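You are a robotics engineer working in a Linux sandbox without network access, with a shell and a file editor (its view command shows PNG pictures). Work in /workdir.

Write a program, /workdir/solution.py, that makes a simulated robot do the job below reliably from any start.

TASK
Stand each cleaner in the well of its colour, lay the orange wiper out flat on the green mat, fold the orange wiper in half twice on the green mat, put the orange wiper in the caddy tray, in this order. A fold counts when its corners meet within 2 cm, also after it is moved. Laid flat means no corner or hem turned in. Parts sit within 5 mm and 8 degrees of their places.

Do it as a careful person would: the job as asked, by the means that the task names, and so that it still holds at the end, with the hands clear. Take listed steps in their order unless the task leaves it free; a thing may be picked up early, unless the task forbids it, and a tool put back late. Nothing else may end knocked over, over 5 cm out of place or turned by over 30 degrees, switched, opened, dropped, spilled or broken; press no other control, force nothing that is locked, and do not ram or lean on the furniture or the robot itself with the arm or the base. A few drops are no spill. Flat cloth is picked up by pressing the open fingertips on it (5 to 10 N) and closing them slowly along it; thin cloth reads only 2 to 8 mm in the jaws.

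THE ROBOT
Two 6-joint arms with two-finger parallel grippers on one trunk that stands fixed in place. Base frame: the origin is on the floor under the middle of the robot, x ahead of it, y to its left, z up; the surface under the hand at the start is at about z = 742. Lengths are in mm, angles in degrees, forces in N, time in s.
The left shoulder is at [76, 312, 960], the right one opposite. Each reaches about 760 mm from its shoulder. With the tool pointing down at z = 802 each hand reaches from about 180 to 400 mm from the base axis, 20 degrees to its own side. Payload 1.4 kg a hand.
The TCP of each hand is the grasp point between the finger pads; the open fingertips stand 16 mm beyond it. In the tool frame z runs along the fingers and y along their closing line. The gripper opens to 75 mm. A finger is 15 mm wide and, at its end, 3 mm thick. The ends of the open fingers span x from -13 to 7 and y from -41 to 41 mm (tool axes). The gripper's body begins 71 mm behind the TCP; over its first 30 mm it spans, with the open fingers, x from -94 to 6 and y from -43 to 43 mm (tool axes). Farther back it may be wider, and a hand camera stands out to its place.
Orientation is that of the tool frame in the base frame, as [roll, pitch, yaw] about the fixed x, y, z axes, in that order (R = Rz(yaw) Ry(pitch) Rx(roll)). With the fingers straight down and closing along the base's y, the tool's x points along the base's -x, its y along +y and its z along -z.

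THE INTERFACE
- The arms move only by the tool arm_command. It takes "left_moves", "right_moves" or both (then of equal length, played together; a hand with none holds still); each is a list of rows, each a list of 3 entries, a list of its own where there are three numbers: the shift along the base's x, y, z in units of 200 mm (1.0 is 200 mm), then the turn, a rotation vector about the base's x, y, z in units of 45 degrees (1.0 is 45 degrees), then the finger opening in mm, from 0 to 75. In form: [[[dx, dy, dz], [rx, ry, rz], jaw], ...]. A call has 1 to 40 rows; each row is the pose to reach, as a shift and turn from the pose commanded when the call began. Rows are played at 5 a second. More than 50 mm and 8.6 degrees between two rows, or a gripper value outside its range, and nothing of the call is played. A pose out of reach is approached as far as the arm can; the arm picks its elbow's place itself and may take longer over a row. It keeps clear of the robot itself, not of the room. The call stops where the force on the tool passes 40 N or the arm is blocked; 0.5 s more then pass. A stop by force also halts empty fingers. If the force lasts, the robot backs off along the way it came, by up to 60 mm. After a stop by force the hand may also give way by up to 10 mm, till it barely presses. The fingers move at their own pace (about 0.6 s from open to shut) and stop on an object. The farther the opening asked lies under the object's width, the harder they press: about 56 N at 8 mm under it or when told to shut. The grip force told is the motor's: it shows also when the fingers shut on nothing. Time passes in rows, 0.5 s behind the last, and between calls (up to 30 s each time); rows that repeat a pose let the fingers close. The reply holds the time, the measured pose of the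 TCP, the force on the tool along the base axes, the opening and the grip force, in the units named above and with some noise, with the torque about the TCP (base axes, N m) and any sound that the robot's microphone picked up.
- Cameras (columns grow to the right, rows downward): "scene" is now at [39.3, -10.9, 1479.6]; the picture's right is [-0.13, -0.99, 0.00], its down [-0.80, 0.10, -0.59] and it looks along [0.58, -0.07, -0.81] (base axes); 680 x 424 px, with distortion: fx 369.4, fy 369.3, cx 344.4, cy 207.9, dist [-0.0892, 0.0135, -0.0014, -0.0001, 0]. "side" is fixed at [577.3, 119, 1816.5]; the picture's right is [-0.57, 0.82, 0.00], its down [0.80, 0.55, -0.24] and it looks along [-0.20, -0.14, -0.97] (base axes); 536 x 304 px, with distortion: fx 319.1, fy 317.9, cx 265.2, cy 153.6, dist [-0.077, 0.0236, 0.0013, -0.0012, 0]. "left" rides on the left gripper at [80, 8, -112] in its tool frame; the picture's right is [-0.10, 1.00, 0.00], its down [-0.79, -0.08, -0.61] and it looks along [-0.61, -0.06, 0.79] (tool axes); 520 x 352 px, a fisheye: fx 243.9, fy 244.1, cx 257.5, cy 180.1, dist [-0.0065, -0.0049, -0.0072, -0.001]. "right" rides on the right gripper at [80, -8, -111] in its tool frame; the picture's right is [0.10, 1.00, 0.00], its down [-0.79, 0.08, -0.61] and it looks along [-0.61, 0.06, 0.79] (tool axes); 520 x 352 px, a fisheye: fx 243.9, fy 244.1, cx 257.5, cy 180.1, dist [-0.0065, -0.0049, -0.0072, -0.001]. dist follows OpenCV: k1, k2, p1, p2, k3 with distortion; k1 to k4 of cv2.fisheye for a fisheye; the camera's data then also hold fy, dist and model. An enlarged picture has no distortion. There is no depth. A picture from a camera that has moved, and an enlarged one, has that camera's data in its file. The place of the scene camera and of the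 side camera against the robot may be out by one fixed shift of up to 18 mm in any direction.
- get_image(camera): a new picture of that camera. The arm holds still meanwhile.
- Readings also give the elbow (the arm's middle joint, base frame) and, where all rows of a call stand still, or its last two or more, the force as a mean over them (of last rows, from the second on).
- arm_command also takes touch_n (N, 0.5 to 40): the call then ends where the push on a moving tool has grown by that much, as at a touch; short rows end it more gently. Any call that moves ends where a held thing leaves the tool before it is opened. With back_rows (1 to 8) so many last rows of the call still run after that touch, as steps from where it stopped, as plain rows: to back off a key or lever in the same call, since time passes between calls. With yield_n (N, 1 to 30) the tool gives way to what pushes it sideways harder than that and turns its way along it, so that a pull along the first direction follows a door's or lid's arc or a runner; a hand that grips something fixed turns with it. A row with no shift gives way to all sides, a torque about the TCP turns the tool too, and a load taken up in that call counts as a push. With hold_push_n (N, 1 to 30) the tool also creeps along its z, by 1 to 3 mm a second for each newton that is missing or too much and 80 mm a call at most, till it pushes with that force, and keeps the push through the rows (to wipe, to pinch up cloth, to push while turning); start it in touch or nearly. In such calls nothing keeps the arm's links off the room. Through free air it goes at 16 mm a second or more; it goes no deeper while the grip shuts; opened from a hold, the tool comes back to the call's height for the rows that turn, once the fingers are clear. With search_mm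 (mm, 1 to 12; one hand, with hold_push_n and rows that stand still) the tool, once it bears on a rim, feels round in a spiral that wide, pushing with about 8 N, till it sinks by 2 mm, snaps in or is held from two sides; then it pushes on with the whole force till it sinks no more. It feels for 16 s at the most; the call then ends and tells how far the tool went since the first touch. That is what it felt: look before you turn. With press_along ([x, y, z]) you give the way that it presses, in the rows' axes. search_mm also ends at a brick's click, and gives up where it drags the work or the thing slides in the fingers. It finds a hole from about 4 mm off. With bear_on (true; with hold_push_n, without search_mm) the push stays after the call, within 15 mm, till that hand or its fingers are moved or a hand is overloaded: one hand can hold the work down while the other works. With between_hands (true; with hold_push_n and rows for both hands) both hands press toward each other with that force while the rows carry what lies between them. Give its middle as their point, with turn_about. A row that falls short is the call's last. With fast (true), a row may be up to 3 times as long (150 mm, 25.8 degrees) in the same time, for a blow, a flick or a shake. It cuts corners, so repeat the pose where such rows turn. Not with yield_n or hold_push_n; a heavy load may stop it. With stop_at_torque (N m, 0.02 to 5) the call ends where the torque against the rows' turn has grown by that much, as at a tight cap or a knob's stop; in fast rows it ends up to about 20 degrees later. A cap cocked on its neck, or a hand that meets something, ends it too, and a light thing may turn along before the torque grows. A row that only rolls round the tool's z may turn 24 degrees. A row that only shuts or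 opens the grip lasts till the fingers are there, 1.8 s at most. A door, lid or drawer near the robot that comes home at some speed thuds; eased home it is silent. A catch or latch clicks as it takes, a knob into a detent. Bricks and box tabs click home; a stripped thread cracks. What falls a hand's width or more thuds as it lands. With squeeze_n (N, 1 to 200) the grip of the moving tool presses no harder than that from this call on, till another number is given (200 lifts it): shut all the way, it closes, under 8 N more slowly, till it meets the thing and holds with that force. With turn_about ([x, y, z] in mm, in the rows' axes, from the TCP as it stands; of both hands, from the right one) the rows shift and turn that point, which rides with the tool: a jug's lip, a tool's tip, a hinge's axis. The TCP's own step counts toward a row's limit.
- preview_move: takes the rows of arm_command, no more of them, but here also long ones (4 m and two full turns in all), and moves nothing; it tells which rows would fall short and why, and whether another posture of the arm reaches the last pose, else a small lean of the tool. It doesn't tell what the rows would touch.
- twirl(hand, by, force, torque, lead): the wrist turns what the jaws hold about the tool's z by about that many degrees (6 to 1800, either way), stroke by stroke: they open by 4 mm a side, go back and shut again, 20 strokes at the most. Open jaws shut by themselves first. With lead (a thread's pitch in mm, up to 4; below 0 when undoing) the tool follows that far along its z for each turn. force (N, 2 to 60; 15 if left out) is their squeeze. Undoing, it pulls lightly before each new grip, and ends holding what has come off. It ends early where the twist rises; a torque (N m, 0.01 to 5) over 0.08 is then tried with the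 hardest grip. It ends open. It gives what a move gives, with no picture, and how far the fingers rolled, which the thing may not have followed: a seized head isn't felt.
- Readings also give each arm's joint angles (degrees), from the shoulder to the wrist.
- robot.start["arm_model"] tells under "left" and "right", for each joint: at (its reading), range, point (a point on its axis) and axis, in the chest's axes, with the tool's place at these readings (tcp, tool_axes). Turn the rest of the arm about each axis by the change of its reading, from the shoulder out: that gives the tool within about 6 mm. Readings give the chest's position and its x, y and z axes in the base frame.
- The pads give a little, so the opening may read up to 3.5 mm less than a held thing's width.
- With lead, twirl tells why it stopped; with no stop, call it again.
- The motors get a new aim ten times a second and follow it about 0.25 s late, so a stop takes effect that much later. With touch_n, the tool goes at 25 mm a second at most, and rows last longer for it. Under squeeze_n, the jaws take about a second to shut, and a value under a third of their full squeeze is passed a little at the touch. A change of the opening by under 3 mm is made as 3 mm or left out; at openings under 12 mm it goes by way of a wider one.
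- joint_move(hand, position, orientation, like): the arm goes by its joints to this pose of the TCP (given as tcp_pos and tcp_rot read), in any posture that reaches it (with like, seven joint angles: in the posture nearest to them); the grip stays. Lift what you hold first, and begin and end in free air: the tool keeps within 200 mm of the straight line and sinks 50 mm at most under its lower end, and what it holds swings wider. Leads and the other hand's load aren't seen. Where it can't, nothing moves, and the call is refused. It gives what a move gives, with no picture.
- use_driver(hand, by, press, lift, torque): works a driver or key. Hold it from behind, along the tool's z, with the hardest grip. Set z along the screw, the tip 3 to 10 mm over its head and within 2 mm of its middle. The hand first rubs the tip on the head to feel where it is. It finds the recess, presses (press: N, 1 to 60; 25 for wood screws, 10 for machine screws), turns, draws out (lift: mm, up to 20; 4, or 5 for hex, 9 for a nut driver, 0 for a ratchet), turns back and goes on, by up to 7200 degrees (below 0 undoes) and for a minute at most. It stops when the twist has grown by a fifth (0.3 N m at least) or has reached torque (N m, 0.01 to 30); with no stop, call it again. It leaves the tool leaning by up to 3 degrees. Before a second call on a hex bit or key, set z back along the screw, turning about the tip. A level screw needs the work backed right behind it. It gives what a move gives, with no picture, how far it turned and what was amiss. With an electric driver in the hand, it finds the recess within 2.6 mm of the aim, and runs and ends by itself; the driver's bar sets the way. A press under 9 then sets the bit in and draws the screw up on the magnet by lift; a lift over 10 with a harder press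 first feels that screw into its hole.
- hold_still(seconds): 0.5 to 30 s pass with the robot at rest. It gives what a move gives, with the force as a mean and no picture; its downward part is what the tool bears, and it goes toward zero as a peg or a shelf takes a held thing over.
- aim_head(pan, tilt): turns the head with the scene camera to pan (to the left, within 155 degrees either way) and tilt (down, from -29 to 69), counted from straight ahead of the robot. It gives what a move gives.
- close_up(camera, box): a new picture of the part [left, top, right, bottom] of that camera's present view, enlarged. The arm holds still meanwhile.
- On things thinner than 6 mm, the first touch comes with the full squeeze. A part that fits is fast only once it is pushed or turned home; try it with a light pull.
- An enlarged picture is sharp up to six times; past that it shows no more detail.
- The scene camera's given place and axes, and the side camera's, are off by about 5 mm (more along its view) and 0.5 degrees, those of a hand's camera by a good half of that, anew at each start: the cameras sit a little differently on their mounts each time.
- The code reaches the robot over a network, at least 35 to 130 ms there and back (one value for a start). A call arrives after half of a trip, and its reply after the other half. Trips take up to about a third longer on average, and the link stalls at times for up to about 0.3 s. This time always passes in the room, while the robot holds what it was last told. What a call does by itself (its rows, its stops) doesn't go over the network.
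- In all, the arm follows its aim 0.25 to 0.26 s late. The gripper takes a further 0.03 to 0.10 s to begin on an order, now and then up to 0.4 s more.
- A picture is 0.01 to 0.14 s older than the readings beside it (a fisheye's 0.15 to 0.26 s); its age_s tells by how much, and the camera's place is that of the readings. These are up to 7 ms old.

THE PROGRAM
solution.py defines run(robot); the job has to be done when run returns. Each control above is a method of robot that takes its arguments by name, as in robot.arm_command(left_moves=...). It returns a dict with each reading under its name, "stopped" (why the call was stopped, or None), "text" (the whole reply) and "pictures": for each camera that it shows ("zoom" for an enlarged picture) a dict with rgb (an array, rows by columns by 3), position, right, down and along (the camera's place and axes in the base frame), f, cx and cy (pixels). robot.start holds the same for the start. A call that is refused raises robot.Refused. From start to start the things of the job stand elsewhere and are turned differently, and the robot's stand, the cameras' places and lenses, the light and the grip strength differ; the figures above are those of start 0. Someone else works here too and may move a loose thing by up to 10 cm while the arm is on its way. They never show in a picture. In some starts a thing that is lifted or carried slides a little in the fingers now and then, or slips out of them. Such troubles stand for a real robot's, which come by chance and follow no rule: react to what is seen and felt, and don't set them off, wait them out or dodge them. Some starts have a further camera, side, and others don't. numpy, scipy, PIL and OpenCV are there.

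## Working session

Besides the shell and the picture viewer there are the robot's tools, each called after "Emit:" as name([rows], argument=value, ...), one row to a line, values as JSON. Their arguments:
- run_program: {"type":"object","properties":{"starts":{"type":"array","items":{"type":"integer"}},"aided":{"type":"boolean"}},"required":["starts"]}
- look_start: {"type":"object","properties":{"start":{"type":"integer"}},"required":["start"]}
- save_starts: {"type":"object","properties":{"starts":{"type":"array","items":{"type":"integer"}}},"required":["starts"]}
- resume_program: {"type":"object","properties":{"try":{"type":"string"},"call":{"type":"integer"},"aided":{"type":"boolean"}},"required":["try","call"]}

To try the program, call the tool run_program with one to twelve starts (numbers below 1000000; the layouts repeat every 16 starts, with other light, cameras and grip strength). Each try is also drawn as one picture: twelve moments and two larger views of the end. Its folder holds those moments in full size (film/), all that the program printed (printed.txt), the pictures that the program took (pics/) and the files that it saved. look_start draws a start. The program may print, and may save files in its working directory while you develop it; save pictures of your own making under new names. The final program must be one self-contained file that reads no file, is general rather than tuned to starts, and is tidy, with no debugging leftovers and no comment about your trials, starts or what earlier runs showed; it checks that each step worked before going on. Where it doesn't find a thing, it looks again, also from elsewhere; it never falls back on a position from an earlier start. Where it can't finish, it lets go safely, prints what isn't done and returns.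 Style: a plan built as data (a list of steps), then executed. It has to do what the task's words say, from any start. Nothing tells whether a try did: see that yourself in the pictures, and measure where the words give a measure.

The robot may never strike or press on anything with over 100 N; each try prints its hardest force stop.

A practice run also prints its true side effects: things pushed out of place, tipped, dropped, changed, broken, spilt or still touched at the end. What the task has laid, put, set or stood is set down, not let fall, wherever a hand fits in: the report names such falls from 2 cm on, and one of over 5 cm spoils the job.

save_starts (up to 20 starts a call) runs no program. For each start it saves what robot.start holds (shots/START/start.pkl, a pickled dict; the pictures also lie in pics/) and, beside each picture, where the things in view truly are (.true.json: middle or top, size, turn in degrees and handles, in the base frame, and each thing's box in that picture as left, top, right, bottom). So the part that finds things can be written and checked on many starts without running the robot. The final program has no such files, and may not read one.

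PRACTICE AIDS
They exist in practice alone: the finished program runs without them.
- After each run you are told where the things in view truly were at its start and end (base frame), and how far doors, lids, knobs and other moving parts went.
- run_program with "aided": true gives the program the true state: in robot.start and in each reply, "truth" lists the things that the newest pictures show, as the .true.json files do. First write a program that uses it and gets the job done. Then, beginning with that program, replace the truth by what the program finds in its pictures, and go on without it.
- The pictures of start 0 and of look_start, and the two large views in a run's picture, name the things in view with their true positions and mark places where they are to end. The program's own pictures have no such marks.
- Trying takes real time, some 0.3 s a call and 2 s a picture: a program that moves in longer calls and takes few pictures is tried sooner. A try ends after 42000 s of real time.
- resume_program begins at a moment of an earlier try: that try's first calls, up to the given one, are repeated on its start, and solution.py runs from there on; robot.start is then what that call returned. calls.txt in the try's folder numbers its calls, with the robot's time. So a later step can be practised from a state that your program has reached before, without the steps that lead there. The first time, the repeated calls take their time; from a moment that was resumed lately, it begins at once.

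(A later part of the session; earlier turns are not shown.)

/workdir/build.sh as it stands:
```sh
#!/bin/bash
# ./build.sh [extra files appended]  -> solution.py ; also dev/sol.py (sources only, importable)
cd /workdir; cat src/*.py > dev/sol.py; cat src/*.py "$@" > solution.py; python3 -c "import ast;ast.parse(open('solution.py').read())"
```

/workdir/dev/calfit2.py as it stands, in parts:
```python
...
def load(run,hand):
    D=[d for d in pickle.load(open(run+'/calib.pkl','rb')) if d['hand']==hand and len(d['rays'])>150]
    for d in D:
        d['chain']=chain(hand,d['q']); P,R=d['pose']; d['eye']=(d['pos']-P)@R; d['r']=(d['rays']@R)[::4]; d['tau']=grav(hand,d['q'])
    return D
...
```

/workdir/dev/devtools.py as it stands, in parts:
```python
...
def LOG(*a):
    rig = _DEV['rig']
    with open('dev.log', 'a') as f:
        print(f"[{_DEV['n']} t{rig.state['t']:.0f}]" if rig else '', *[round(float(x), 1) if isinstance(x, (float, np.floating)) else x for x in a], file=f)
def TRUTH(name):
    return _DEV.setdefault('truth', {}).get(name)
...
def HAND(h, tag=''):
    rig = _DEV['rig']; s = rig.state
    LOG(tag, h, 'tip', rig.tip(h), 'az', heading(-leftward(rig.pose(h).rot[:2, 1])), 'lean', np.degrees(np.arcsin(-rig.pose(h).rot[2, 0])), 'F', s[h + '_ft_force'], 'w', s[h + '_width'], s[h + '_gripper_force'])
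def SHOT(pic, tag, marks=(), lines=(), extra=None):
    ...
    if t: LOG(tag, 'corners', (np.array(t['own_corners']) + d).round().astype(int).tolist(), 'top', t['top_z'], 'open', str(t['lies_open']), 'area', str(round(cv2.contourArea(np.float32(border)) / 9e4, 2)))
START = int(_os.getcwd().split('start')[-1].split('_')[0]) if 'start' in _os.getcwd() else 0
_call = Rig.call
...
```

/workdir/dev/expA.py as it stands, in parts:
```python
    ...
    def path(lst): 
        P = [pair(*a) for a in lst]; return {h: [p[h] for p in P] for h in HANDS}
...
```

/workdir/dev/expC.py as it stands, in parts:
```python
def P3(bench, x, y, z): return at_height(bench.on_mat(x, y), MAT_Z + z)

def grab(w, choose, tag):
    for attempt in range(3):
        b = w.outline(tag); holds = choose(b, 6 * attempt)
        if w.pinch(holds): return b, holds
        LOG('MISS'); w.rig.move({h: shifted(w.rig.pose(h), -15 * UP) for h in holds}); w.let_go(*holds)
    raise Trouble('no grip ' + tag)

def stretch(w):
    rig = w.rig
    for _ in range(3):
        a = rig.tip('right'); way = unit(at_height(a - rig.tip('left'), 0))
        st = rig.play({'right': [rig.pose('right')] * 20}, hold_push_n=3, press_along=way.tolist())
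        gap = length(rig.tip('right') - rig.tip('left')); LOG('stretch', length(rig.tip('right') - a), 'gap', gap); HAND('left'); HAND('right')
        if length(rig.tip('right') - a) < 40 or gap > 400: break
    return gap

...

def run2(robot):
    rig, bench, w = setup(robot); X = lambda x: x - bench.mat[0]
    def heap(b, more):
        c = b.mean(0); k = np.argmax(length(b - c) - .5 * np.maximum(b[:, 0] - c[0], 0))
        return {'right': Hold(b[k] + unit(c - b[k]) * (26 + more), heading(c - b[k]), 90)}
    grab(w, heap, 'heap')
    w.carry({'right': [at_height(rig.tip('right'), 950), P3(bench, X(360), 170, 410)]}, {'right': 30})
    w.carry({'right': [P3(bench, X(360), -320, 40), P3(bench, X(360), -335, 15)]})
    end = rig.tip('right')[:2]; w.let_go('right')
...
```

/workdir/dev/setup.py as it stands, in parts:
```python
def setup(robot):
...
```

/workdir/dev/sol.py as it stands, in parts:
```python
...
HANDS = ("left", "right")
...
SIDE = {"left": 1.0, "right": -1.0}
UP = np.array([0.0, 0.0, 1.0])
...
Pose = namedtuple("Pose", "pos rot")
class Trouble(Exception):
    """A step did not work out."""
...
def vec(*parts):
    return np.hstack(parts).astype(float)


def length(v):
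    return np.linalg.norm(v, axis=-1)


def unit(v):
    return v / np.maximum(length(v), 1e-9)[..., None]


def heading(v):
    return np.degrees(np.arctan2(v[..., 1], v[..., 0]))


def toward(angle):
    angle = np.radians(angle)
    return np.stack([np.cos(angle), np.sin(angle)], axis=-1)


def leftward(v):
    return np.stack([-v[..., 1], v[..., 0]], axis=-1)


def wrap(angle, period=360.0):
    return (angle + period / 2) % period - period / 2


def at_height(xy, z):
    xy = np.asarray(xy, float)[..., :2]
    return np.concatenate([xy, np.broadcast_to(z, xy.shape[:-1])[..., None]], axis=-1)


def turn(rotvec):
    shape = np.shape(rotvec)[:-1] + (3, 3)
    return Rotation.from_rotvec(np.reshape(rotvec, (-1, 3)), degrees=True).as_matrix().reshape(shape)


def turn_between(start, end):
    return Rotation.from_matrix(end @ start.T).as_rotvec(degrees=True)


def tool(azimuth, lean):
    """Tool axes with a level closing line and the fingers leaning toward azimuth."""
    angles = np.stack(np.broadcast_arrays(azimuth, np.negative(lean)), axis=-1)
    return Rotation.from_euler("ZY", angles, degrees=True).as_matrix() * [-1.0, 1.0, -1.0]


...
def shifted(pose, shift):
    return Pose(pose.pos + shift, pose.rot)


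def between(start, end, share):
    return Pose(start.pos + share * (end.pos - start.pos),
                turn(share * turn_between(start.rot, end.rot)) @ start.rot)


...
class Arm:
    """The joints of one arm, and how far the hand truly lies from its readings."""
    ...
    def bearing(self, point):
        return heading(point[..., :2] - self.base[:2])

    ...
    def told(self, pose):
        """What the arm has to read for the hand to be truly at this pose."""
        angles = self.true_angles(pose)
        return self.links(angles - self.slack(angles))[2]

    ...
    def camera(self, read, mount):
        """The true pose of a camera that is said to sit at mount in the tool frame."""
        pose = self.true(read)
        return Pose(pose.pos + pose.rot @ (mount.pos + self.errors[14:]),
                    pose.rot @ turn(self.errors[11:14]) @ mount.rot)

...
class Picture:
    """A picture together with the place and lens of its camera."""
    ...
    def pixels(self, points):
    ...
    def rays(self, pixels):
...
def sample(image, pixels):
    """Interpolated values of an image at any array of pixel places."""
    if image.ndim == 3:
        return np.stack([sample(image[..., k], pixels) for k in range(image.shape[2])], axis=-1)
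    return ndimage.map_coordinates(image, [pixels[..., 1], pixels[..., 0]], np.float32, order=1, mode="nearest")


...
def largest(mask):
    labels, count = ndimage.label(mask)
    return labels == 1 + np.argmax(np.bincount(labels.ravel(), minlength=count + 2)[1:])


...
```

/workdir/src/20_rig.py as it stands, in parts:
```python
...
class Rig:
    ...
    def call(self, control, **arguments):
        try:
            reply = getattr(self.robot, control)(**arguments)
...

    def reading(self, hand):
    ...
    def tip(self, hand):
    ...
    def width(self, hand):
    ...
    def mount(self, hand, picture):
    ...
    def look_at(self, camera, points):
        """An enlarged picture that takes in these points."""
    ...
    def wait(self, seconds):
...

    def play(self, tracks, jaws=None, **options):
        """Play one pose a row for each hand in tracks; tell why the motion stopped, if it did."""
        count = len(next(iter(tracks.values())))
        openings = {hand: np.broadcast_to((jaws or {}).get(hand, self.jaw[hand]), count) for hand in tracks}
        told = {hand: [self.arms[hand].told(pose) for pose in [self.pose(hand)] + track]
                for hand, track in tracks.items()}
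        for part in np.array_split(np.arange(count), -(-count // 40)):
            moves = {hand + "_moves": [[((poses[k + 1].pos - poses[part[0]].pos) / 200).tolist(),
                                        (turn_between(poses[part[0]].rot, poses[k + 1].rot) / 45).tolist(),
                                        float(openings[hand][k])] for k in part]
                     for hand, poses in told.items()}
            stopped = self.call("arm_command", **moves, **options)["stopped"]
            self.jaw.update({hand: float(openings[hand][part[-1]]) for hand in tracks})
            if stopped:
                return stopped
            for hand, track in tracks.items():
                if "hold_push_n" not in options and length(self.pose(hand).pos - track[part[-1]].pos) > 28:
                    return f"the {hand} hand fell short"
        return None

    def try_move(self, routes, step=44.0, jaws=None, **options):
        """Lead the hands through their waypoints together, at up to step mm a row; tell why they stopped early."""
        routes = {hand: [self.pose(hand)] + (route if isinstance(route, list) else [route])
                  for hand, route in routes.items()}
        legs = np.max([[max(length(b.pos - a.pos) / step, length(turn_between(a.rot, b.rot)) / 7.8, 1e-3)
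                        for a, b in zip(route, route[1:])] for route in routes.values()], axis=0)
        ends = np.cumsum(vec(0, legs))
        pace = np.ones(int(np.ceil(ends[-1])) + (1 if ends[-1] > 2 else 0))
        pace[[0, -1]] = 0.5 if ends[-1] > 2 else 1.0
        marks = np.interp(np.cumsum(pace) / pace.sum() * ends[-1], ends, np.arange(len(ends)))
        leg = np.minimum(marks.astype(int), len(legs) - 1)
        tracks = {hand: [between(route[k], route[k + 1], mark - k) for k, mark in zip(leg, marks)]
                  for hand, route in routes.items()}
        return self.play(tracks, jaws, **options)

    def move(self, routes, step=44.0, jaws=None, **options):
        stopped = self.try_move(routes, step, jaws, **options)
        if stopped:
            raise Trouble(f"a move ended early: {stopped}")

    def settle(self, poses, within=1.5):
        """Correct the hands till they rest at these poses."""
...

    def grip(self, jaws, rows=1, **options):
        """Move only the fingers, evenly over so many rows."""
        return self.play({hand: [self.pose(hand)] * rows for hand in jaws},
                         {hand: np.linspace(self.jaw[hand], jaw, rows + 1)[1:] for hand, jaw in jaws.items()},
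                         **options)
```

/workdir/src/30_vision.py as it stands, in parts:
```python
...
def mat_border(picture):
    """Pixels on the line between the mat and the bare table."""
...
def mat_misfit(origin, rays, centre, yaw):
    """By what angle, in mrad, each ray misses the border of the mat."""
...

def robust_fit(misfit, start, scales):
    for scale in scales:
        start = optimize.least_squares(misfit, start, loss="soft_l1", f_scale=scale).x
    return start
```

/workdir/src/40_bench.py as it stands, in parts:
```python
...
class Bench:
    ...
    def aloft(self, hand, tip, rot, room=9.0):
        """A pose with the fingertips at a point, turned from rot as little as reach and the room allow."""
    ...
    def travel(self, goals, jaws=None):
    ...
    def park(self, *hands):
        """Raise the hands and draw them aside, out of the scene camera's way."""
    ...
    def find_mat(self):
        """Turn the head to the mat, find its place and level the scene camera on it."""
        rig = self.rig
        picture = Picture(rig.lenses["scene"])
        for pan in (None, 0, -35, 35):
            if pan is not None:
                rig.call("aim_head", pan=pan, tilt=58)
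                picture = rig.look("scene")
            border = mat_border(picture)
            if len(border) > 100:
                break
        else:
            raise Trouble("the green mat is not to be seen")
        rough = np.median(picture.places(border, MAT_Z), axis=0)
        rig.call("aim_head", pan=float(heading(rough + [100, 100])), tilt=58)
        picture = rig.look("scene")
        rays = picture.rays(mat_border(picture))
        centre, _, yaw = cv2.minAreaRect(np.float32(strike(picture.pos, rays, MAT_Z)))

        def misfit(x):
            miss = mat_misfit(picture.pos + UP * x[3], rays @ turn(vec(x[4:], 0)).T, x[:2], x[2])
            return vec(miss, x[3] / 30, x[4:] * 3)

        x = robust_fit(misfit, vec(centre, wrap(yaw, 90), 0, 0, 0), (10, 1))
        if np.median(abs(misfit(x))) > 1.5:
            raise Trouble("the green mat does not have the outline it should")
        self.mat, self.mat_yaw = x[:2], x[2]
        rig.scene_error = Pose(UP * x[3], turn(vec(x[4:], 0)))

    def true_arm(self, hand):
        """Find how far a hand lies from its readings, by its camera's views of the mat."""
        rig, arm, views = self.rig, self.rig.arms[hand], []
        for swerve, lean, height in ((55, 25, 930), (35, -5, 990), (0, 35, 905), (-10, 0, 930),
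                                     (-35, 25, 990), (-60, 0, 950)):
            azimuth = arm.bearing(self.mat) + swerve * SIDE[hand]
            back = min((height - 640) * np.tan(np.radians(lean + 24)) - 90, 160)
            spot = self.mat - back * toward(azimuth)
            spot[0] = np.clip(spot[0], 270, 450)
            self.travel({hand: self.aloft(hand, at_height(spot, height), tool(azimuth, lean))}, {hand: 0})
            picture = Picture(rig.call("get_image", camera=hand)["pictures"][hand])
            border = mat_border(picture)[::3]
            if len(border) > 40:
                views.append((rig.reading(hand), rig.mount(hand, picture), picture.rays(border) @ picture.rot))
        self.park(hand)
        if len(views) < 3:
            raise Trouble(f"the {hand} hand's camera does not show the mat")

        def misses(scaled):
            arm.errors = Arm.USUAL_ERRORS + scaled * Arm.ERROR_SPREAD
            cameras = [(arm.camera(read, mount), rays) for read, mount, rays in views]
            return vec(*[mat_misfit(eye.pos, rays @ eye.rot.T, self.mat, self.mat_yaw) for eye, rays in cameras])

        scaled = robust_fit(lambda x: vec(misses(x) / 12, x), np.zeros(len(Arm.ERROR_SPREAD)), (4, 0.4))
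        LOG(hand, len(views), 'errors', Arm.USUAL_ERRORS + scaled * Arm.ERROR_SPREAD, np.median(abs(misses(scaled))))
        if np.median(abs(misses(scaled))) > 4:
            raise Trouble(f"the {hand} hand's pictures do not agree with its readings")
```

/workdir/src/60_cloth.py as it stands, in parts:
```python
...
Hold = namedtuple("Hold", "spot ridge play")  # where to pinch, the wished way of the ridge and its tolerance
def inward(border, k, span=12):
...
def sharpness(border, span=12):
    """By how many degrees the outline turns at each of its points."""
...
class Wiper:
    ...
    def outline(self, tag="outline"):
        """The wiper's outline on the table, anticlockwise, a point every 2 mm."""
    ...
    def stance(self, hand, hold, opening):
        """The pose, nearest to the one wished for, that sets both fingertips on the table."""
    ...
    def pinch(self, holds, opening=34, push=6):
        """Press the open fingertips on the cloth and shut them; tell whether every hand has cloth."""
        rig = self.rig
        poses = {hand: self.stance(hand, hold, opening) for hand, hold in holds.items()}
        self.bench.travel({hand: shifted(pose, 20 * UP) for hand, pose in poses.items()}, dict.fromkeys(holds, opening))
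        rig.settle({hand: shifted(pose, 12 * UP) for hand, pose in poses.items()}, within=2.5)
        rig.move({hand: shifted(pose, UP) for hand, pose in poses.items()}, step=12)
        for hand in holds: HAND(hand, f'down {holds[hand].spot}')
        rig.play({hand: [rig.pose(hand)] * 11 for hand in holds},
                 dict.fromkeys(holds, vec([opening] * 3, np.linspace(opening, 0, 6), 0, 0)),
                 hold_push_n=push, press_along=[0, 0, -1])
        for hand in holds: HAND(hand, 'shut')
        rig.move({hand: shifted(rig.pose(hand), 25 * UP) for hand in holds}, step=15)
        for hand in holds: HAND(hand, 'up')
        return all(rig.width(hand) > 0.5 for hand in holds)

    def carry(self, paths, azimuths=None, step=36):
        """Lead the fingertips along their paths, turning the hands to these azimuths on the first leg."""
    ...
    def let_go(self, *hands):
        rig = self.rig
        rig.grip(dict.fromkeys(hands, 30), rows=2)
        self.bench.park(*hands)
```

View /workdir/v/m.png

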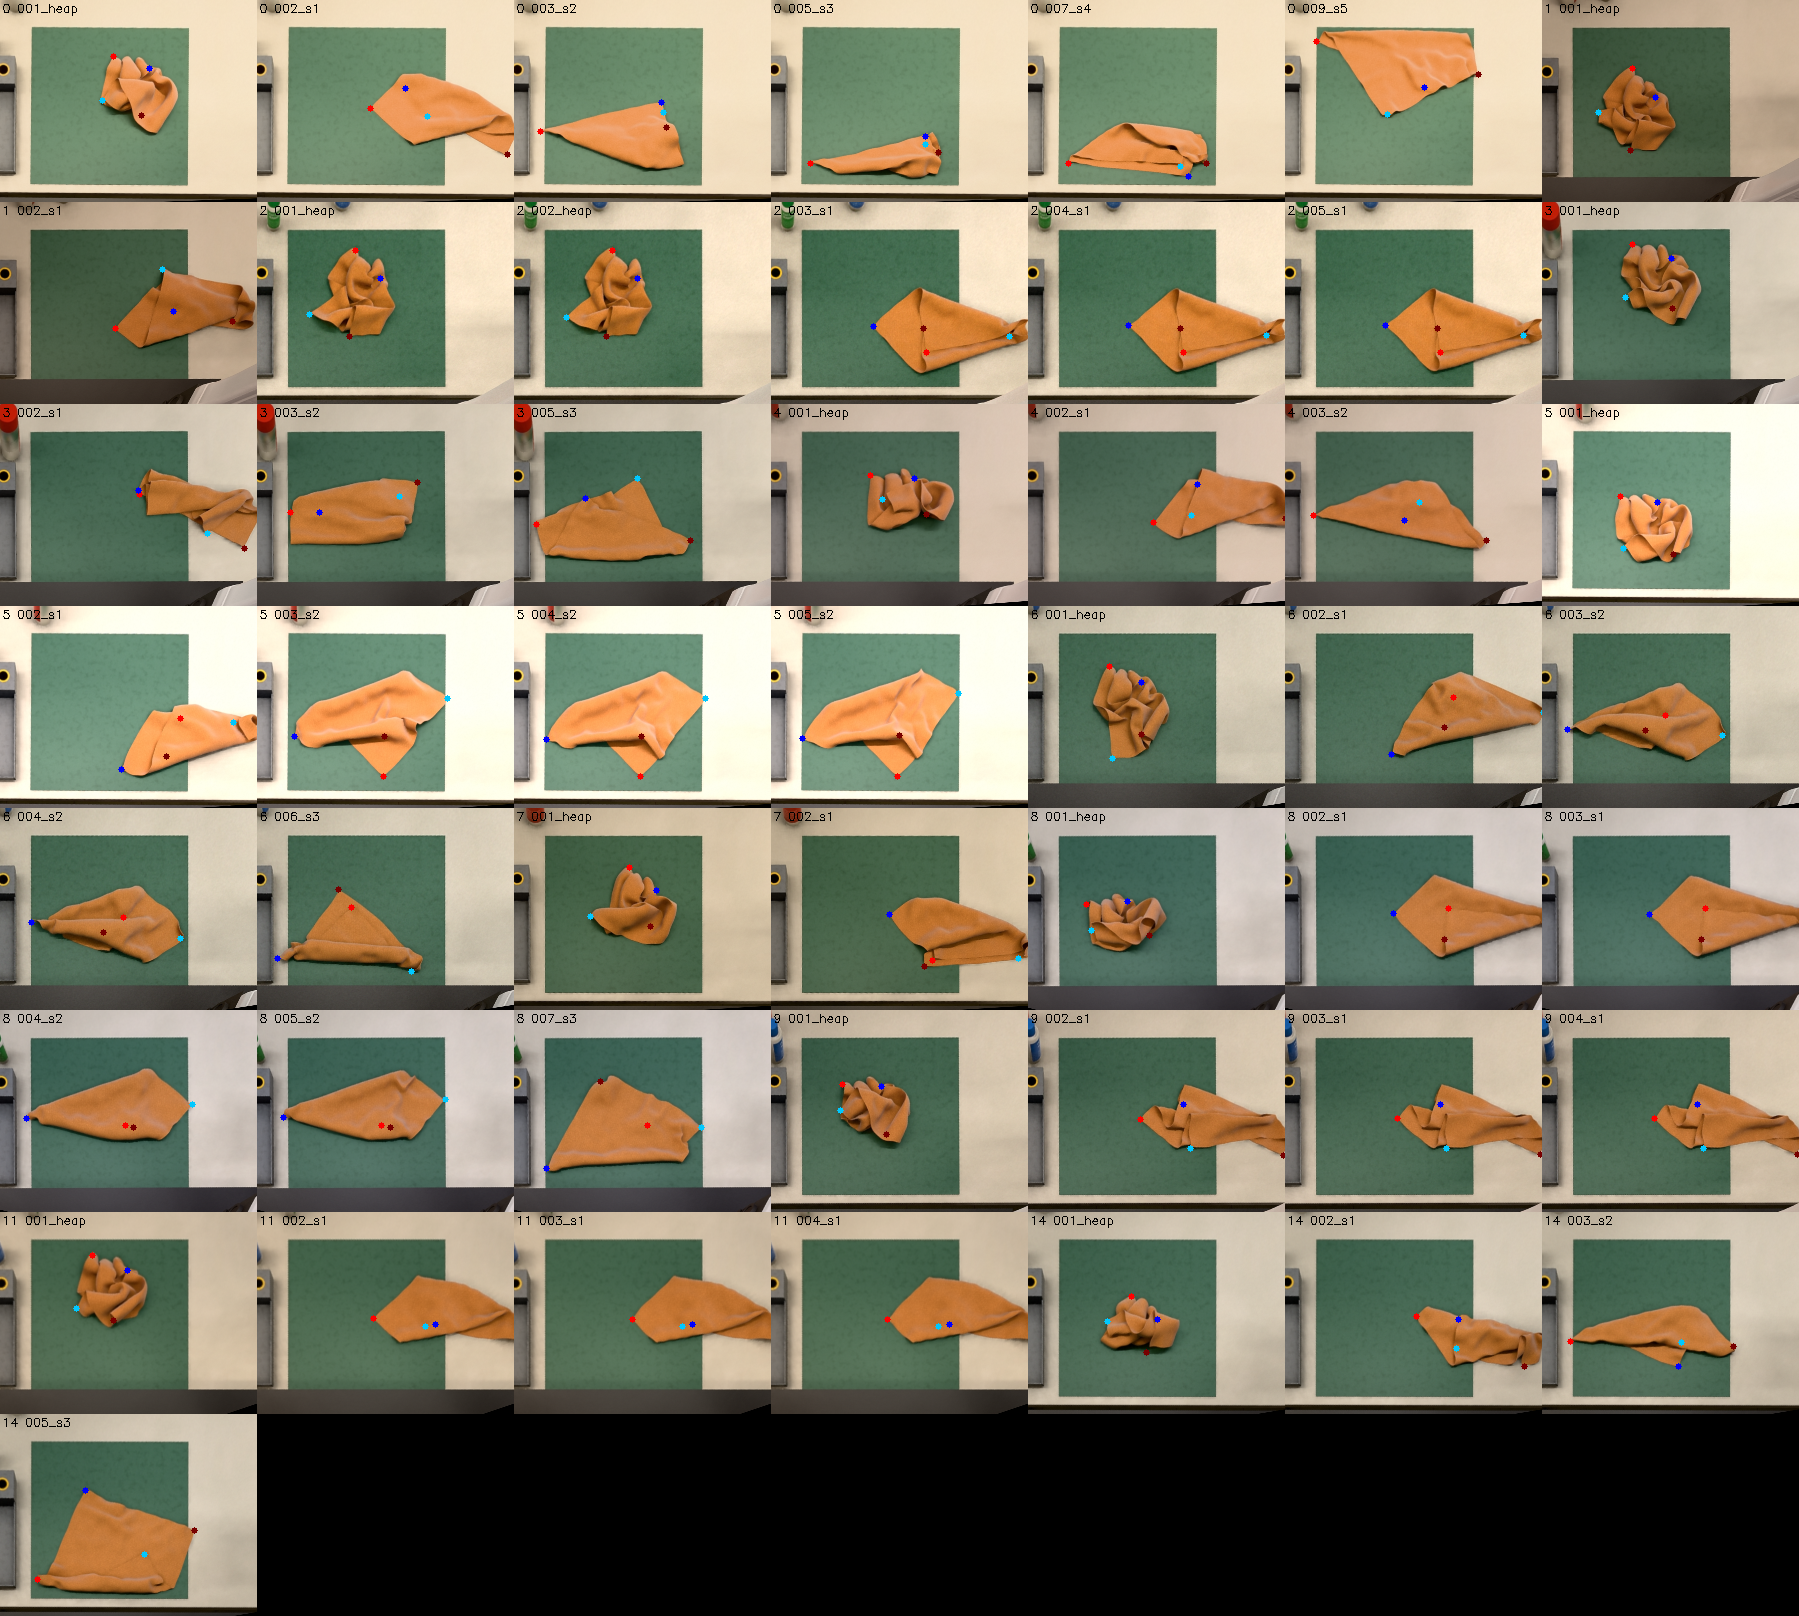

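```bash
cd /workdir && cat > dev/pinches.py <<'EOF'
import re,sys,glob
for f in sorted(glob.glob(f'runs/{sys.argv[1]}_start*/dev.log')):
    out=[];stage='';dn={}
    for l in open(f):
        m=re.match(r'\[(\d+) t(\d+)\] (\S+) corners',l)
        if m: stage=m[3]
        m=re.match(r'\[(\d+) t(\d+)\] (down .*|shut|up) (left|right) tip \[(.*?)\] az (\S+) lean (\S+) F \[(.*?)\] w (\S+) (\S+)',l)
        if m:
            z=float(m[5].split()[2]); fz=float(m[8].split(',')[2])
            if m[3].startswith('down'): dn[m[4]]=f'{stage}{m[4][0].upper()} az{float(m[6]):.0f} l{float(m[7]):.0f} F{fz:.0f}'
            elif m[3]=='shut': out.append(f'{dn[m[4]]}>{fz:.0f} z{z:.1f} w{m[9]}')
    print(f.split('/')[1][9:],' | '.join(out))
EOF
python3 dev/pinches.py 008; grep -h -B1 -A1 "text:" runs/008*/dev.log | grep text | cut -c1-260; grep stretch runs/008*/dev.log | cut -c10-
```

```text
0 heapR az30 l0 F6>3 z746.0 w12.2 | s1R az90 l0 F1>8 z745.2 w2.2 | s2L az-85 l-0 F2>7 z745.7 w2.2 | s2R az90 l-0 F9>8 z749.0 w4.3 | s3L az-55 l-0 F10>7 z749.2 w1.8 | s3R az80 l-0 F8>11 z747.1 w3.2 | s4L az-65 l-0 F8>8 z748.3 w2.2 | s4R az65 l-0 F9>8 z745.5 w2.2
1 heapR az30 l-0 F21>9 z749.1 w1.8 | s1R az5 l-0 F12>8 z747.6 w0.0
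11 heapR az30 l1 F11>9 z747.0 w7.8 | s1R az-0 l-0 F5>7 z746.2 w0.0 | s1R az-0 l0 F5>8 z745.8 w0.0 | s1R az5 l0 F7>7 z745.9 w0.0
14 heapR az30 l-0 F17>8 z750.0 w1.9 | s1R az75 l-1 F8>9 z747.5 w2.1 | s2L az-75 l-0 F6>6 z746.1 w2.6 | s2R az100 l-0 F11>9 z748.3 w2.9
2 heapR az30 l0 F2>8 z744.3 w0.0 | heapR az30 l0 F2>2 z745.3 w6.3 | s1R az90 l-0 F7>8 z745.7 w0.0 | s1R az85 l-0 F7>2 z746.1 w12.0 | s1R az85 l0 F5>8 z745.4 w0.0
3 heapR az30 l-0 F6>8 z744.8 w1.9 | s1R az5 l-0 F6>9 z746.1 w2.3 | s2L az-70 l0 F1>6 z740.0 w2.1 | s2R az105 l-0 F6>10 z745.2 w2.3 | s3L az-35 l-0 F1>8 z739.2 w0.0 | s3R az100 l-0 F7>10 z744.5 w2.1
4 heapR az30 l-0 F7>9 z746.8 w3.0 | s1R az95 l-0 F15>8 z747.8 w1.9
5 heapR az30 l-0 F9>8 z746.9 w6.5 | s1R az25 l-5 F1>8 z745.4 w5.8 | s2L az-65 l-0 F1>9 z743.1 w0.0 | s2R az115 l-0 F4>7 z742.7 w0.0 | s2L az-60 l0 F1>9 z743.6 w0.0 | s2R az-60 l0 F2>9 z745.4 w2.9 | s2L az-85 l-0 F3>10 z743.8 w0.0 | s2R az90 l0 F2>8 z743.8 w1.4
6 heapR az30 l-5 F1>8 z741.5 w2.6 | s1R az-55 l0 F1>7 z742.3 w1.6 | s2L az-75 l0 F2>7 z743.8 w2.2 | s2R az100 l-0 F-0>10 z740.8 w0.0 | s2L az-85 l-0 F8>2 z747.7 w8.3 | s2R az95 l-0 F1>4 z741.7 w6.7
7 heapR az30 l0 F1>8 z740.8 w3.8 | s1R az-5 l0 F1>8 z738.6 w2.2
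8 heapR az30 l-0 F10>8 z750.0 w2.7 | s1R az85 l0 F7>8 z746.8 w0.0 | s1R az85 l-0 F6>8 z746.3 w1.9 | s2L az-70 l-0 F4>9 z745.1 w2.7 | s2R az110 l-0 F8>8 z747.0 w0.0 | s2L az-100 l0 F4>9 z744.6 w2.7 | s2R az80 l-0 F5>8 z745.7 w2.7
9 heapR az30 l-0 F5>8 z746.3 w1.9 | s1R az-0 l-0 F6>7 z745.5 w0.0 | s1R az0 l-0 F4>10 z745.6 w0.0 | s1R az5 l0 F4>8 z745.7 w0.0
[21 t29]   text: right hand out of reach, approached as far as the arm can: row 7 (row 7: the arm would meet the robot's body; short by 4.0 mm and 1.0 degrees)
[65 t121]   text: left hand out of reach, approached as far as the arm can: row 13 (row 13: the arm would meet the other arm; short by 40.0 mm and 1.0 degrees) | right hand out of reach, approached as far as the arm can: row 13 (row 13: the arm would meet the 
[21 t31]   text: right hand out of reach, approached as far as the arm can: row 7 (row 7: the arm would meet the robot's body; short by 13.0 mm and 3.0 degrees)
[21 t29]   text: right hand out of reach, approached as far as the arm can: row 8 (row 8: the arm would meet the robot's body; short by 10.0 mm and 3.0 degrees)
[21 t30]   text: right hand out of reach, approached as far as the arm can: row 8 (row 8: the arm would meet the robot's body; short by 8.0 mm and 3.0 degrees)
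[75 t138]   text: left hand out of reach, approached as far as the arm can: row 13 (row 13: the arm would meet the other arm; short by 11.0 mm and 0.0 degrees) | right hand out of reach, approached as far as the arm can: row 13 (row 13: the arm would meet the 
[21 t30]   text: right hand out of reach, approached as far as the arm can: row 7 (row 7: the arm would meet the robot's body; short by 3.0 mm and 1.0 degrees)
[84 t180]   text: left hand out of reach, approached as far as the arm can: row 12 (row 12: the arm would meet the other arm; short by 36.0 mm and 3.0 degrees) | right hand out of reach, approached as far as the arm can: row 12 (row 12: the arm would meet the 
[21 t28]   text: right hand out of reach, approached as far as the arm can: row 8 (row 8: the arm would meet the robot's body; short by 10.0 mm and 3.0 degrees)
start0/dev.log:[60 t102] stretch 30.7 gap 297.2
start0/dev.log:[74 t132] stretch 32.2 gap 280.6
start0/dev.log:[88 t177] stretch 57.1 gap 327.2
start0/dev.log:[89 t182] stretch 10.8 gap 334.9
start14/dev.log:[58 t108] stretch 36.5 gap 295.4
start3/dev.log:[58 t99] stretch 30.4 gap 292.5
start6/dev.log:[67 t120] stretch 45.2 gap 301.8
start6/dev.log:[68 t125] stretch 12.2 gap 311.5
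start8/dev.log:[76 t153] stretch 42.2 gap 308.2
start8/dev.log:[77 t158] stretch 11.5 gap 316.5
```

```bash
cd /workdir && python3 - <<'EOF'
import sys; sys.path.insert(0,'dev')
from sol import *
import pickle
from PIL import Image
ims=[]
for st,h in ((0,'right'),(3,'right'),(5,'left'),(104,'right')):
    s=pickle.load(open(f'shots/{st}/start.pkl','rb')); p=Picture(s['pictures'][h])
    R=Rotation.from_euler('xyz',s[h+'_tcp_rot'],degrees=True).as_matrix(); P=vec(s[h+'_tcp_pos'])
    im=cv2.resize(p.rgb[60:260,130:390],None,fx=3,fy=3,interpolation=cv2.INTER_CUBIC)
    for q in itertools.product((-13,7),(-37.5,37.5),(16,)):
        u=(p.pixels(P+R@vec(q))-[130,60]+.5)*3; cv2.circle(im,(int(u[0]),int(u[1])),3,(255,0,0),-1)
    ims.append(im)
Image.fromarray(np.vstack([np.hstack(ims[:2]),np.hstack(ims[2:])])).resize((1170,900)).save('v/m.png')
EOF
```

```text
(no output)
```

View /workdir/v/m.png

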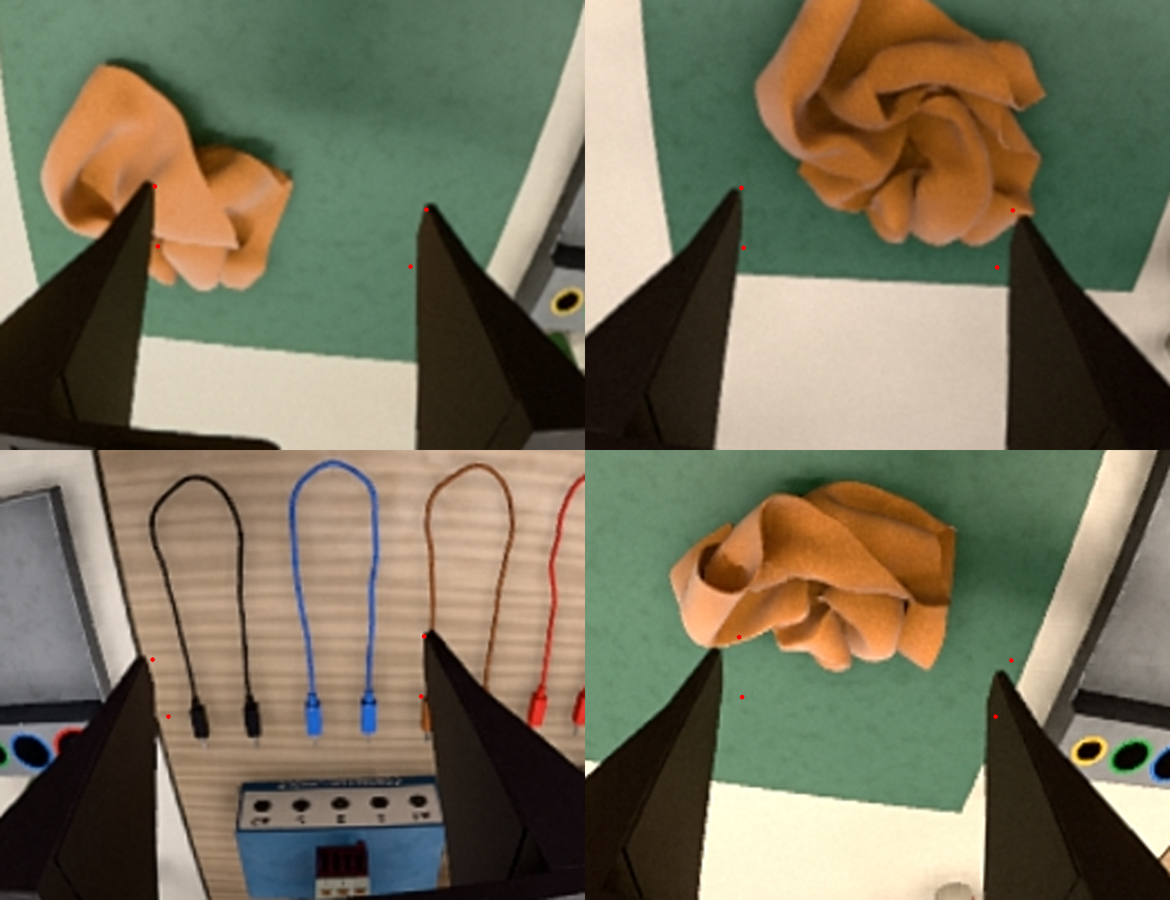

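```bash
cd /workdir && cat >> src/30_vision.py <<'EOF'


def finger_end(brightness, near):
    """The pixel place of the topmost point of the dark finger that ends near this pixel."""
    grid = near + np.stack(np.meshgrid(np.arange(-22, 22.1, 0.25), np.arange(-20, 32.1, 0.25)), axis=-1)
    patch = sample(brightness, grid)
    dark = np.percentile(patch, 6)
    finger = largest(patch < dark + 0.35 * (np.percentile(patch, 55) - dark))
    return grid[finger][:12].mean(axis=0)
EOF
./build.sh; python3 - <<'EOF'
import sys,glob; sys.path.insert(0,'dev')
from sol import *
import pickle
np.set_printoptions(precision=2,suppress=True)
for h in HANDS:
    out=[]
    for f in glob.glob('shots/*/start.pkl'):
        s=pickle.load(open(f,'rb')); p=Picture(s['pictures'][h])
        R=Rotation.from_euler('xyz',s[h+'_tcp_rot'],degrees=True).as_matrix(); P=vec(s[h+'_tcp_pos']); eye=(p.pos-P)@R; row=[]
        for side in (-1,1):
            u=finger_end(p.rgb.max(axis=-1),p.pixels(P+R@vec(7,39*side,16))); r=p.rays(u)@R; row+=list((eye+r*(16-eye[2])/r[2])[:2])
        out.append(row)
    out=np.array(out); print(h,np.median(out,0),out.mean(0),out.std(0),'sep',np.median(out[:,3]-out[:,1]),np.std(out[:,3]-out[:,1]),np.std(out[:,2]-out[:,0]))
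EOF
```

```text
left [  6.41 -41.07   5.98  39.33] [ 10.06 -41.24   7.41  39.61] [7.12 2.73 5.27 3.53] sep 80.14306267010907 4.028439288578126 9.257170845853603
right [  5.38 -41.14   5.32  38.09] [  5.61 -41.73   5.64  38.15] [2.25 2.02 2.25 2.09] sep 79.68861880646114 1.7051152102648381 0.4071861623053637
```

```bash
cd /workdir && python3 - <<'EOF'
import sys,glob,re; sys.path.insert(0,'dev')
from sol import *
import pickle
np.set_printoptions(precision=2,suppress=True)
for h in HANDS:
    out=[]
    for st in (0,1,2,3,4,5,6,7,8,9,11,14):
        e=pickle.load(open(f'runs/008_start{st}/state.pkl','rb'))['errors'][h]
        s=pickle.load(open(f'shots/{st}/start.pkl','rb')); p=Picture(s['pictures'][h])
        R=Rotation.from_euler('xyz',s[h+'_tcp_rot'],degrees=True).as_matrix(); P=vec(s[h+'_tcp_pos']); eye=(p.pos-P)@R; row=[]; raw=[]
        for side in (-1,1):
            u=finger_end(p.rgb.max(axis=-1),p.pixels(P+R@vec(7,39*side,16))); r=p.rays(u)@R; raw+=list((eye+r*(16-eye[2])/r[2])[:2]); r=turn(e[11:14])@r; E=eye+e[14:]; row+=list((E+r*(16-E[2])/r[2])[:2])
        out.append(row); print(st,np.array(raw),np.array(row),e[14:])
    out=np.array(out); print(h,np.median(out,0),out.std(0))
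EOF
```

```text
0 [ 21.43 -41.24  10.8   39.27] [ 15.17 -39.38   3.57  41.94] [-4.28 -0.24 -0.72]
1 [ 20.78 -36.63   1.73  37.08] [ 22.55 -31.45   2.62  45.37] [ 4.5   6.59 -5.28]
2 [  6.76 -42.17   5.9   40.71] [  0.85 -41.    -0.12  42.32] [-6.34  1.04 -1.16]
3 [  8.41 -41.54   4.59  41.21] [  0.6  -46.16  -3.26  38.59] [-6.65 -3.12 -3.41]
4 [  4.72 -36.29   5.03  40.87] [  7.91 -13.69   5.15  58.51] [-11.07   9.13   4.02]
5 [  8.94 -40.9    8.71  39.53] [  5.82 -34.43   5.53  45.81] [-1.19  6.01  1.47]
6 [ 21.48 -41.73   2.86  38.18] [ 20.31 -39.46   1.21  40.94] [-0.41  1.33 -0.63]
7 [  9.22 -42.72   8.82  37.18] [  3.62 -37.39   3.36  44.87] [-2.49  7.14 -3.22]
8 [  5.01 -38.1   20.04  46.81] [  0.88 -37.41  16.03  48.43] [-2.89  0.82 -1.2 ]
9 [  6.36 -40.42   6.75  38.35] [-18.61 -48.62 -18.49  46.02] [-10.12   0.36 -25.92]
11 [  5.92 -39.99   6.05  39.38] [  3.36 -38.37   3.33  43.66] [ 0.38  2.65 -4.05]
14 [  5.38 -40.55   4.85  39.49] [  2.32 -39.62   1.76  43.31] [-0.09  2.46 -4.52]
left [  3.49 -38.87   2.97  44.27] [10.31  8.35  7.51  4.79]
0 [  8.08 -39.83   8.68  38.2 ] [  6.34 -40.53   6.84  34.39] [-3.73 -2.02  5.65]
1 [  5.53 -40.58   5.82  37.69] [  6.01 -39.81   6.13  37.02] [ 0.13 -0.24  3.09]
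2 [  1.65 -40.59   1.73  36.24] [  2.12 -38.61   2.27  40.18] [ 2.48  2.92 -3.31]
3 [  6.01 -39.75   4.99  41.67] [  1.99 -39.24   0.95  41.74] [-4.12  0.31  0.88]
4 [  1.24 -46.29   1.51  34.93] [  3.26 -38.79   3.49  41.41] [0.92 6.81 1.59]
5 [  4.11 -40.8    3.84  42.27] [  2.48 -38.26   2.28  44.42] [-1.59  2.52  0.81]
6 [  9.78 -39.76   9.7   38.08] [ -0.38 -38.4   -0.52  44.95] [-5.05  3.18 -8.91]
7 [  7.99 -40.95   7.73  38.53] [ -1.37 -32.79  -1.    45.31] [-11.52   9.42   1.34]
8 [  4.7  -43.32   5.22  37.57] [  5.69 -37.94   6.33  40.97] [-0.15  4.67  3.49]
9 [  3.13 -40.55   3.32  41.33] [  4.51 -38.67   4.43  43.02] [2.13 0.94 1.07]
11 [  5.88 -41.47   6.11  37.29] [  2.95 -40.83   3.26  38.36] [-2.33  1.03 -0.63]
14 [ 11.61 -44.15  11.78  35.32] [  6.22 -39.21   6.37  37.16] [-7.6   3.41  5.28]
right [  3.11 -38.73   3.38  41.19] [2.44 1.94 2.6  3.31]
```

```bash
cd /workdir && python3 - <<'EOF'
s=open('src/30_vision.py').read()
a=s.index('def robust_fit'); b=s.index('def finger_end')
s=s[:a]+'''def robust_fit(misses, start, scales, prior=lambda x: (), weight=1.0):
    """Least squares in which misses beyond each of the scales in turn count less and less."""
    def residuals(x, scale):
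        miss = misses(x)
        return vec(weight * scale * np.sign(miss) * np.sqrt(np.log1p((miss / scale) ** 2)), prior(x))

    for scale in scales:
        start = optimize.least_squares(residuals, start, args=(scale,), x_scale="jac", max_nfev=40).x
    return start


'''+s[b:]
open('src/30_vision.py','w').write(s)

s=open('src/40_bench.py').read()
a=s.index('        def misfit(x):\n            miss = mat_misfit(picture.pos'); b=s.index('        self.mat, self.mat_yaw = x[:2]')
s=s[:a]+'''        def misses(x):
            return mat_misfit(picture.pos + UP * x[3], rays @ turn(vec(x[4:], 0)).T, x[:2], x[2])

        x = robust_fit(misses, vec(centre, wrap(yaw, 90), 0, 0, 0), (20, 1.5), lambda x: vec(x[3] / 30, x[4:] * 3))
        if np.median(abs(misses(x))) > 1.5:
            raise Trouble("the green mat does not have the outline it should")
'''+s[b:]
a=s.index('    def true_arm(')
s=s[:a]+'''    def true_arm(self, hand):
        """Find how far a hand lies from its readings, by its camera's views of the mat and of its own fingers."""
        rig, arm, views, brightness = self.rig, self.rig.arms[hand], [], 0
        for swerve, lean, height in ((55, 25, 930), (35, -5, 990), (5, 32, 935), (-10, 0, 930),
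                                     (-35, 25, 990), (-60, 0, 950)):
            azimuth = arm.bearing(self.mat) + swerve * SIDE[hand]
            back = min((height - 640) * np.tan(np.radians(lean + 24)) - 90, 160)
            spot = self.mat - back * toward(azimuth)
            spot[0] = np.clip(spot[0], 270 + lean, 450)
            self.travel({hand: self.aloft(hand, at_height(spot, height), tool(azimuth, lean))}, {hand: 75})
            picture = Picture(rig.call("get_image", camera=hand)["pictures"][hand])
            brightness = np.maximum(brightness, picture.rgb.max(axis=-1))
            border = mat_border(picture)[::3]
            if len(border) > 40:
                views.append((rig.reading(hand), rig.mount(hand, picture), picture.rays(border) @ picture.rot))
        if len(views) < 3:
            raise Trouble(f"the {hand} hand's camera does not show the mat")
        picture.pos, picture.rot = mount = rig.mount(hand, picture)
        ends = np.array([vec(5, side * (rig.width(hand) / 2 + 2.5), 16) for side in (-1, 1)])
        seen = np.array([finger_end(brightness, near) for near in picture.pixels(ends)])
        KEEP('calib_' + hand, dict(views=views, brightness=brightness, picture=picture.__dict__, ends=ends, seen=seen, mat=self.mat, yaw=self.mat_yaw))

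        def misses(x):
            arm.errors = Arm.USUAL_ERRORS + x * Arm.ERROR_SPREAD
            cameras = [(arm.camera(read, mount), rays) for read, mount, rays in views]
            return vec(*[mat_misfit(eye.pos, rays @ eye.rot.T, self.mat, self.mat_yaw) for eye, rays in cameras])

        def prior(x):
            errors = x * Arm.ERROR_SPREAD
            picture.pos, picture.rot = mount.pos + errors[14:], turn(errors[11:14]) @ mount.rot
            return vec(x, (picture.pixels(ends) - seen).ravel() / 0.7)

        x = robust_fit(misses, np.zeros(len(Arm.ERROR_SPREAD)), (60, 15, 4), prior, weight=1 / 12)
        LOG(hand, len(views), 'errors', x, np.median(abs(misses(x))))
        if np.median(abs(misses(x))) > 4:
            raise Trouble(f"the {hand} hand's pictures do not agree with its readings")
        self.park(hand)
'''
open('src/40_bench.py','w').write(s)

s=open('src/20_rig.py').read()
a=s.index('    def play('); b=s.index('    def move(')
s=s[:a]+'''    def play(self, tracks, jaws=None, **options):
        """Play one reading a row for each hand in tracks; tell why the motion stopped, if it did."""
        count = len(next(iter(tracks.values())))
        openings = {hand: np.broadcast_to((jaws or {}).get(hand, self.jaw[hand]), count) for hand in tracks}
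        origins, done = {hand: self.reading(hand) for hand in tracks}, 0
        while done < count:
            rows = {hand: np.array([[(pose.pos - origins[hand].pos) / 200, turn_between(origins[hand].rot, pose.rot) / 45]
                                    for pose in track[done:done + 40]]) for hand, track in tracks.items()}
            # A call holds 40 rows at most, and its turn is kept well under half a circle.
            take = min(np.argmax(np.append(length(part[:, 1]) > 2.2, True)) for part in rows.values())
            stopped = self.call("arm_command", **options, **{
                hand + "_moves": [row.tolist() + [float(jaw)] for row, jaw in zip(part[:take], openings[hand][done:])]
                for hand, part in rows.items()})["stopped"]
            done += take
            origins = {hand: track[done - 1] for hand, track in tracks.items()}
            self.jaw.update({hand: float(openings[hand][done - 1]) for hand in tracks})
            if stopped:
                return stopped
            for hand, goal in origins.items():
                if "hold_push_n" not in options and length(self.reading(hand).pos - goal.pos) > 28:
                    return f"the {hand} hand fell short"
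        return None

    def try_move(self, routes, step=44.0, jaws=None, **options):
        """Lead the hands through their waypoints together, at up to step mm a row; tell why they stopped early."""
        routes = {hand: [self.reading(hand)] + [self.arms[hand].told(pose) for pose in
                                                (route if isinstance(route, list) else [route])]
                  for hand, route in routes.items()}
        legs = np.max([[max(length(b.pos - a.pos) / step, length(turn_between(a.rot, b.rot)) / 7.4, 1e-3)
                        for a, b in zip(route, route[1:])] for route in routes.values()], axis=0)
        ends = np.cumsum(vec(0, legs))
        pace = np.ones(int(np.ceil(ends[-1])) + (1 if ends[-1] > 2 else 0))
        pace[[0, -1]] = 0.5 if ends[-1] > 2 else 1.0
        marks = np.interp(np.cumsum(pace) / pace.sum() * ends[-1], ends, np.arange(len(ends)))
        leg = np.minimum(marks.astype(int), len(legs) - 1)
        tracks = {hand: [between(route[k], route[k + 1], mark - k) for k, mark in zip(leg, marks)]
                  for hand, route in routes.items()}
        return self.play(tracks, jaws, **options)

'''+s[b:]
a=s.index('    def grip(')
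s=s[:a]+'''    def stand(self, jaws, **options):
        """Play rows that stand still; jaws holds each hand's openings, one a row."""
        return self.play({hand: [self.reading(hand)] * len(row) for hand, row in jaws.items()}, jaws, **options)
'''
open('src/20_rig.py','w').write(s)

s=open('src/60_cloth.py').read()
s=s.replace('''        rig.play({hand: [rig.pose(hand)] * 11 for hand in holds},
                 dict.fromkeys(holds, vec([opening] * 3, np.linspace(opening, 0, 6), 0, 0)),
                 hold_push_n=push, press_along=[0, 0, -1])''','''        rig.stand(dict.fromkeys(holds, vec([opening] * 3, np.linspace(opening, 0, 6), 0, 0)),
                  hold_push_n=push, press_along=[0, 0, -1])''')
s=s.replace("rig.move({hand: shifted(rig.pose(hand), 25 * UP) for hand in holds}, step=15)","rig.try_move({hand: shifted(rig.pose(hand), 25 * UP) for hand in holds}, step=15)")
s=s.replace("rig.grip(dict.fromkeys(hands, 30), rows=2)","rig.stand(dict.fromkeys(hands, [15, 30]))")
open('src/60_cloth.py','w').write(s)
s=open('dev/devtools.py').read()
s=s.replace("START = int(","def KEEP(name, data): _pickle.dump(data, open(name + '.pkl', 'wb'))\nSTART = int(")
open('dev/devtools.py','w').write(s)
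s=open('dev/expC.py').read()
s=s.replace("rig.play({'right': [rig.pose('right')] * 20},","rig.stand({'right': [0] * 20},")
a=s.index('def run2')
open('dev/common.py','w').write(s[:a]); open('dev/expC.py','w').write('\n'+s[a:])
EOF
cat > dev/expD.py <<'EOF'

def corner_at(b, near):
    k = np.argmin(length(b - near) - .4 * sharpness(b, 14)); return k

def run2(robot):
    rig, bench, w = setup(robot); X = lambda x: x - bench.mat[0]; rng = np.random.default_rng(START); h = 'right'
    def heap(b, more):
        c = b.mean(0); k = np.argmax(length(b - c) - .5 * np.maximum(b[:, 0] - c[0], 0))
        return {'right': Hold(b[k] + unit(c - b[k]) * (26 + more), heading(c - b[k]), 90)}
    grab(w, heap, 'heap')
    w.carry({'right': [at_height(rig.tip('right'), 950), P3(bench, X(360), 170, 410)]}, {'right': 30})
    w.carry({'right': [P3(bench, X(360), -320, 40), P3(bench, X(360), -335, 15)]})
    end = rig.tip('right')[:2]; w.let_go('right')
    b = w.outline('s1'); d = bench.mat - TRUTH('green mat')['top'][:2]
    C = lambda: np.array(TRUTH('orange wiper')['own_corners']) + vec(d, 0)
    ci = np.argmax(C()[:, 1]); k = corner_at(b, C()[ci, :2]); n = inward(b, k, 20); rows = []
    for trial in range(22):
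        c = C()[ci]; op = rng.choice([24, 34, 50, 70]); push = rng.choice([3, 6, 10]); nrow = rng.choice([3, 7, 14]); phi = rng.choice([0, 45, 90]); inset = rng.choice([12, 22, 35])
        if trial < 2: op, push, nrow, phi, inset = 34 + 26 * trial, 6, 6, 0, 30
        spot = c[:2] + n * inset
        P = w.stance(h, Hold(spot, heading(n) + phi, 3), op)
        bench.travel({h: shifted(P, 20 * UP)}, {h: op}); rig.settle({h: shifted(P, 10 * UP)}, within=2); rig.move({h: shifted(P, 2 * UP)}, step=12)
        if trial < 2:
            for j, o in enumerate(np.linspace(op, 0, 6)):
                rig.stand({h: [o] * 4}, hold_push_n=int(push), press_along=[0, 0, -1], bear_on=True)
                SHOT(rig.look_at(h, at_height(spot + 45 * toward(np.arange(0, 360, 45)), 742.)), f't{trial}_{j}'); HAND(h, 'step')
            st = None; z0 = 0
        else:
            rig.stand({h: [op] * 5}, hold_push_n=int(push), press_along=[0, 0, -1]); z0 = rig.tip(h)[2]
            st = rig.stand({h: vec(op, np.linspace(op, 0, nrow + 1), 0, 0)}, hold_push_n=int(push), press_along=[0, 0, -1])
        w0 = rig.width(h); fz = rig.state[h + '_ft_force'][2]; at = rig.tip(h); rig.jaw[h] = 0
        rig.try_move({h: shifted(rig.pose(h), vec(n * 12, 35))}, step=15); rig.wait(.5); w1 = rig.width(h)
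        SHOT(rig.look_at(h, at_height(spot + 55 * toward(np.arange(0, 360, 45)), 762.)), f'u{trial}'); rel = C()[ci] - rig.tip(h)
        rig.try_move({h: shifted(P, vec(-n * 4, 5))}, step=15); rig.stand({h: [15, 30, 45]}); rig.move({h: Pose(vec(P.pos[0] - 30, P.pos[1] - 150, 900), tool(0, 0))})
        b = w.outline(f'r{trial}'); c2 = C()[ci]
        LOG('TRIAL', trial, 'op', op, 'push', push, 'rows', nrow, 'phi', phi, 'inset', inset, 'z', z0, at[2], 'Fz', fz, 'st', bool(st), 'w', w0, w1, 'rel', vec(rel[:2] @ n, rel[:2] @ leftward(n), rel[2]), 'moved', vec((c2 - c)[:2] @ n, (c2 - c)[:2] @ leftward(n), c2[2]))
EOF
./build.sh dev/devtools.py dev/setup.py dev/common.py dev/expC.py; cd /tmp/dry; python3 t.py 2>&1 | tail -12; rm -f dev.log; cd /workdir; ./build.sh dev/devtools.py dev/setup.py dev/common.py dev/expD.py
```

```text
s3 93
s4 123
    left [ 486. -117.  776.] room 10.8 clear 7.7
s5 152
cpu 3.8841335773468018
heap 31
s1 50
s2 71
s3 96
s4 125
s5 151
cpu 6.315364599227905
```

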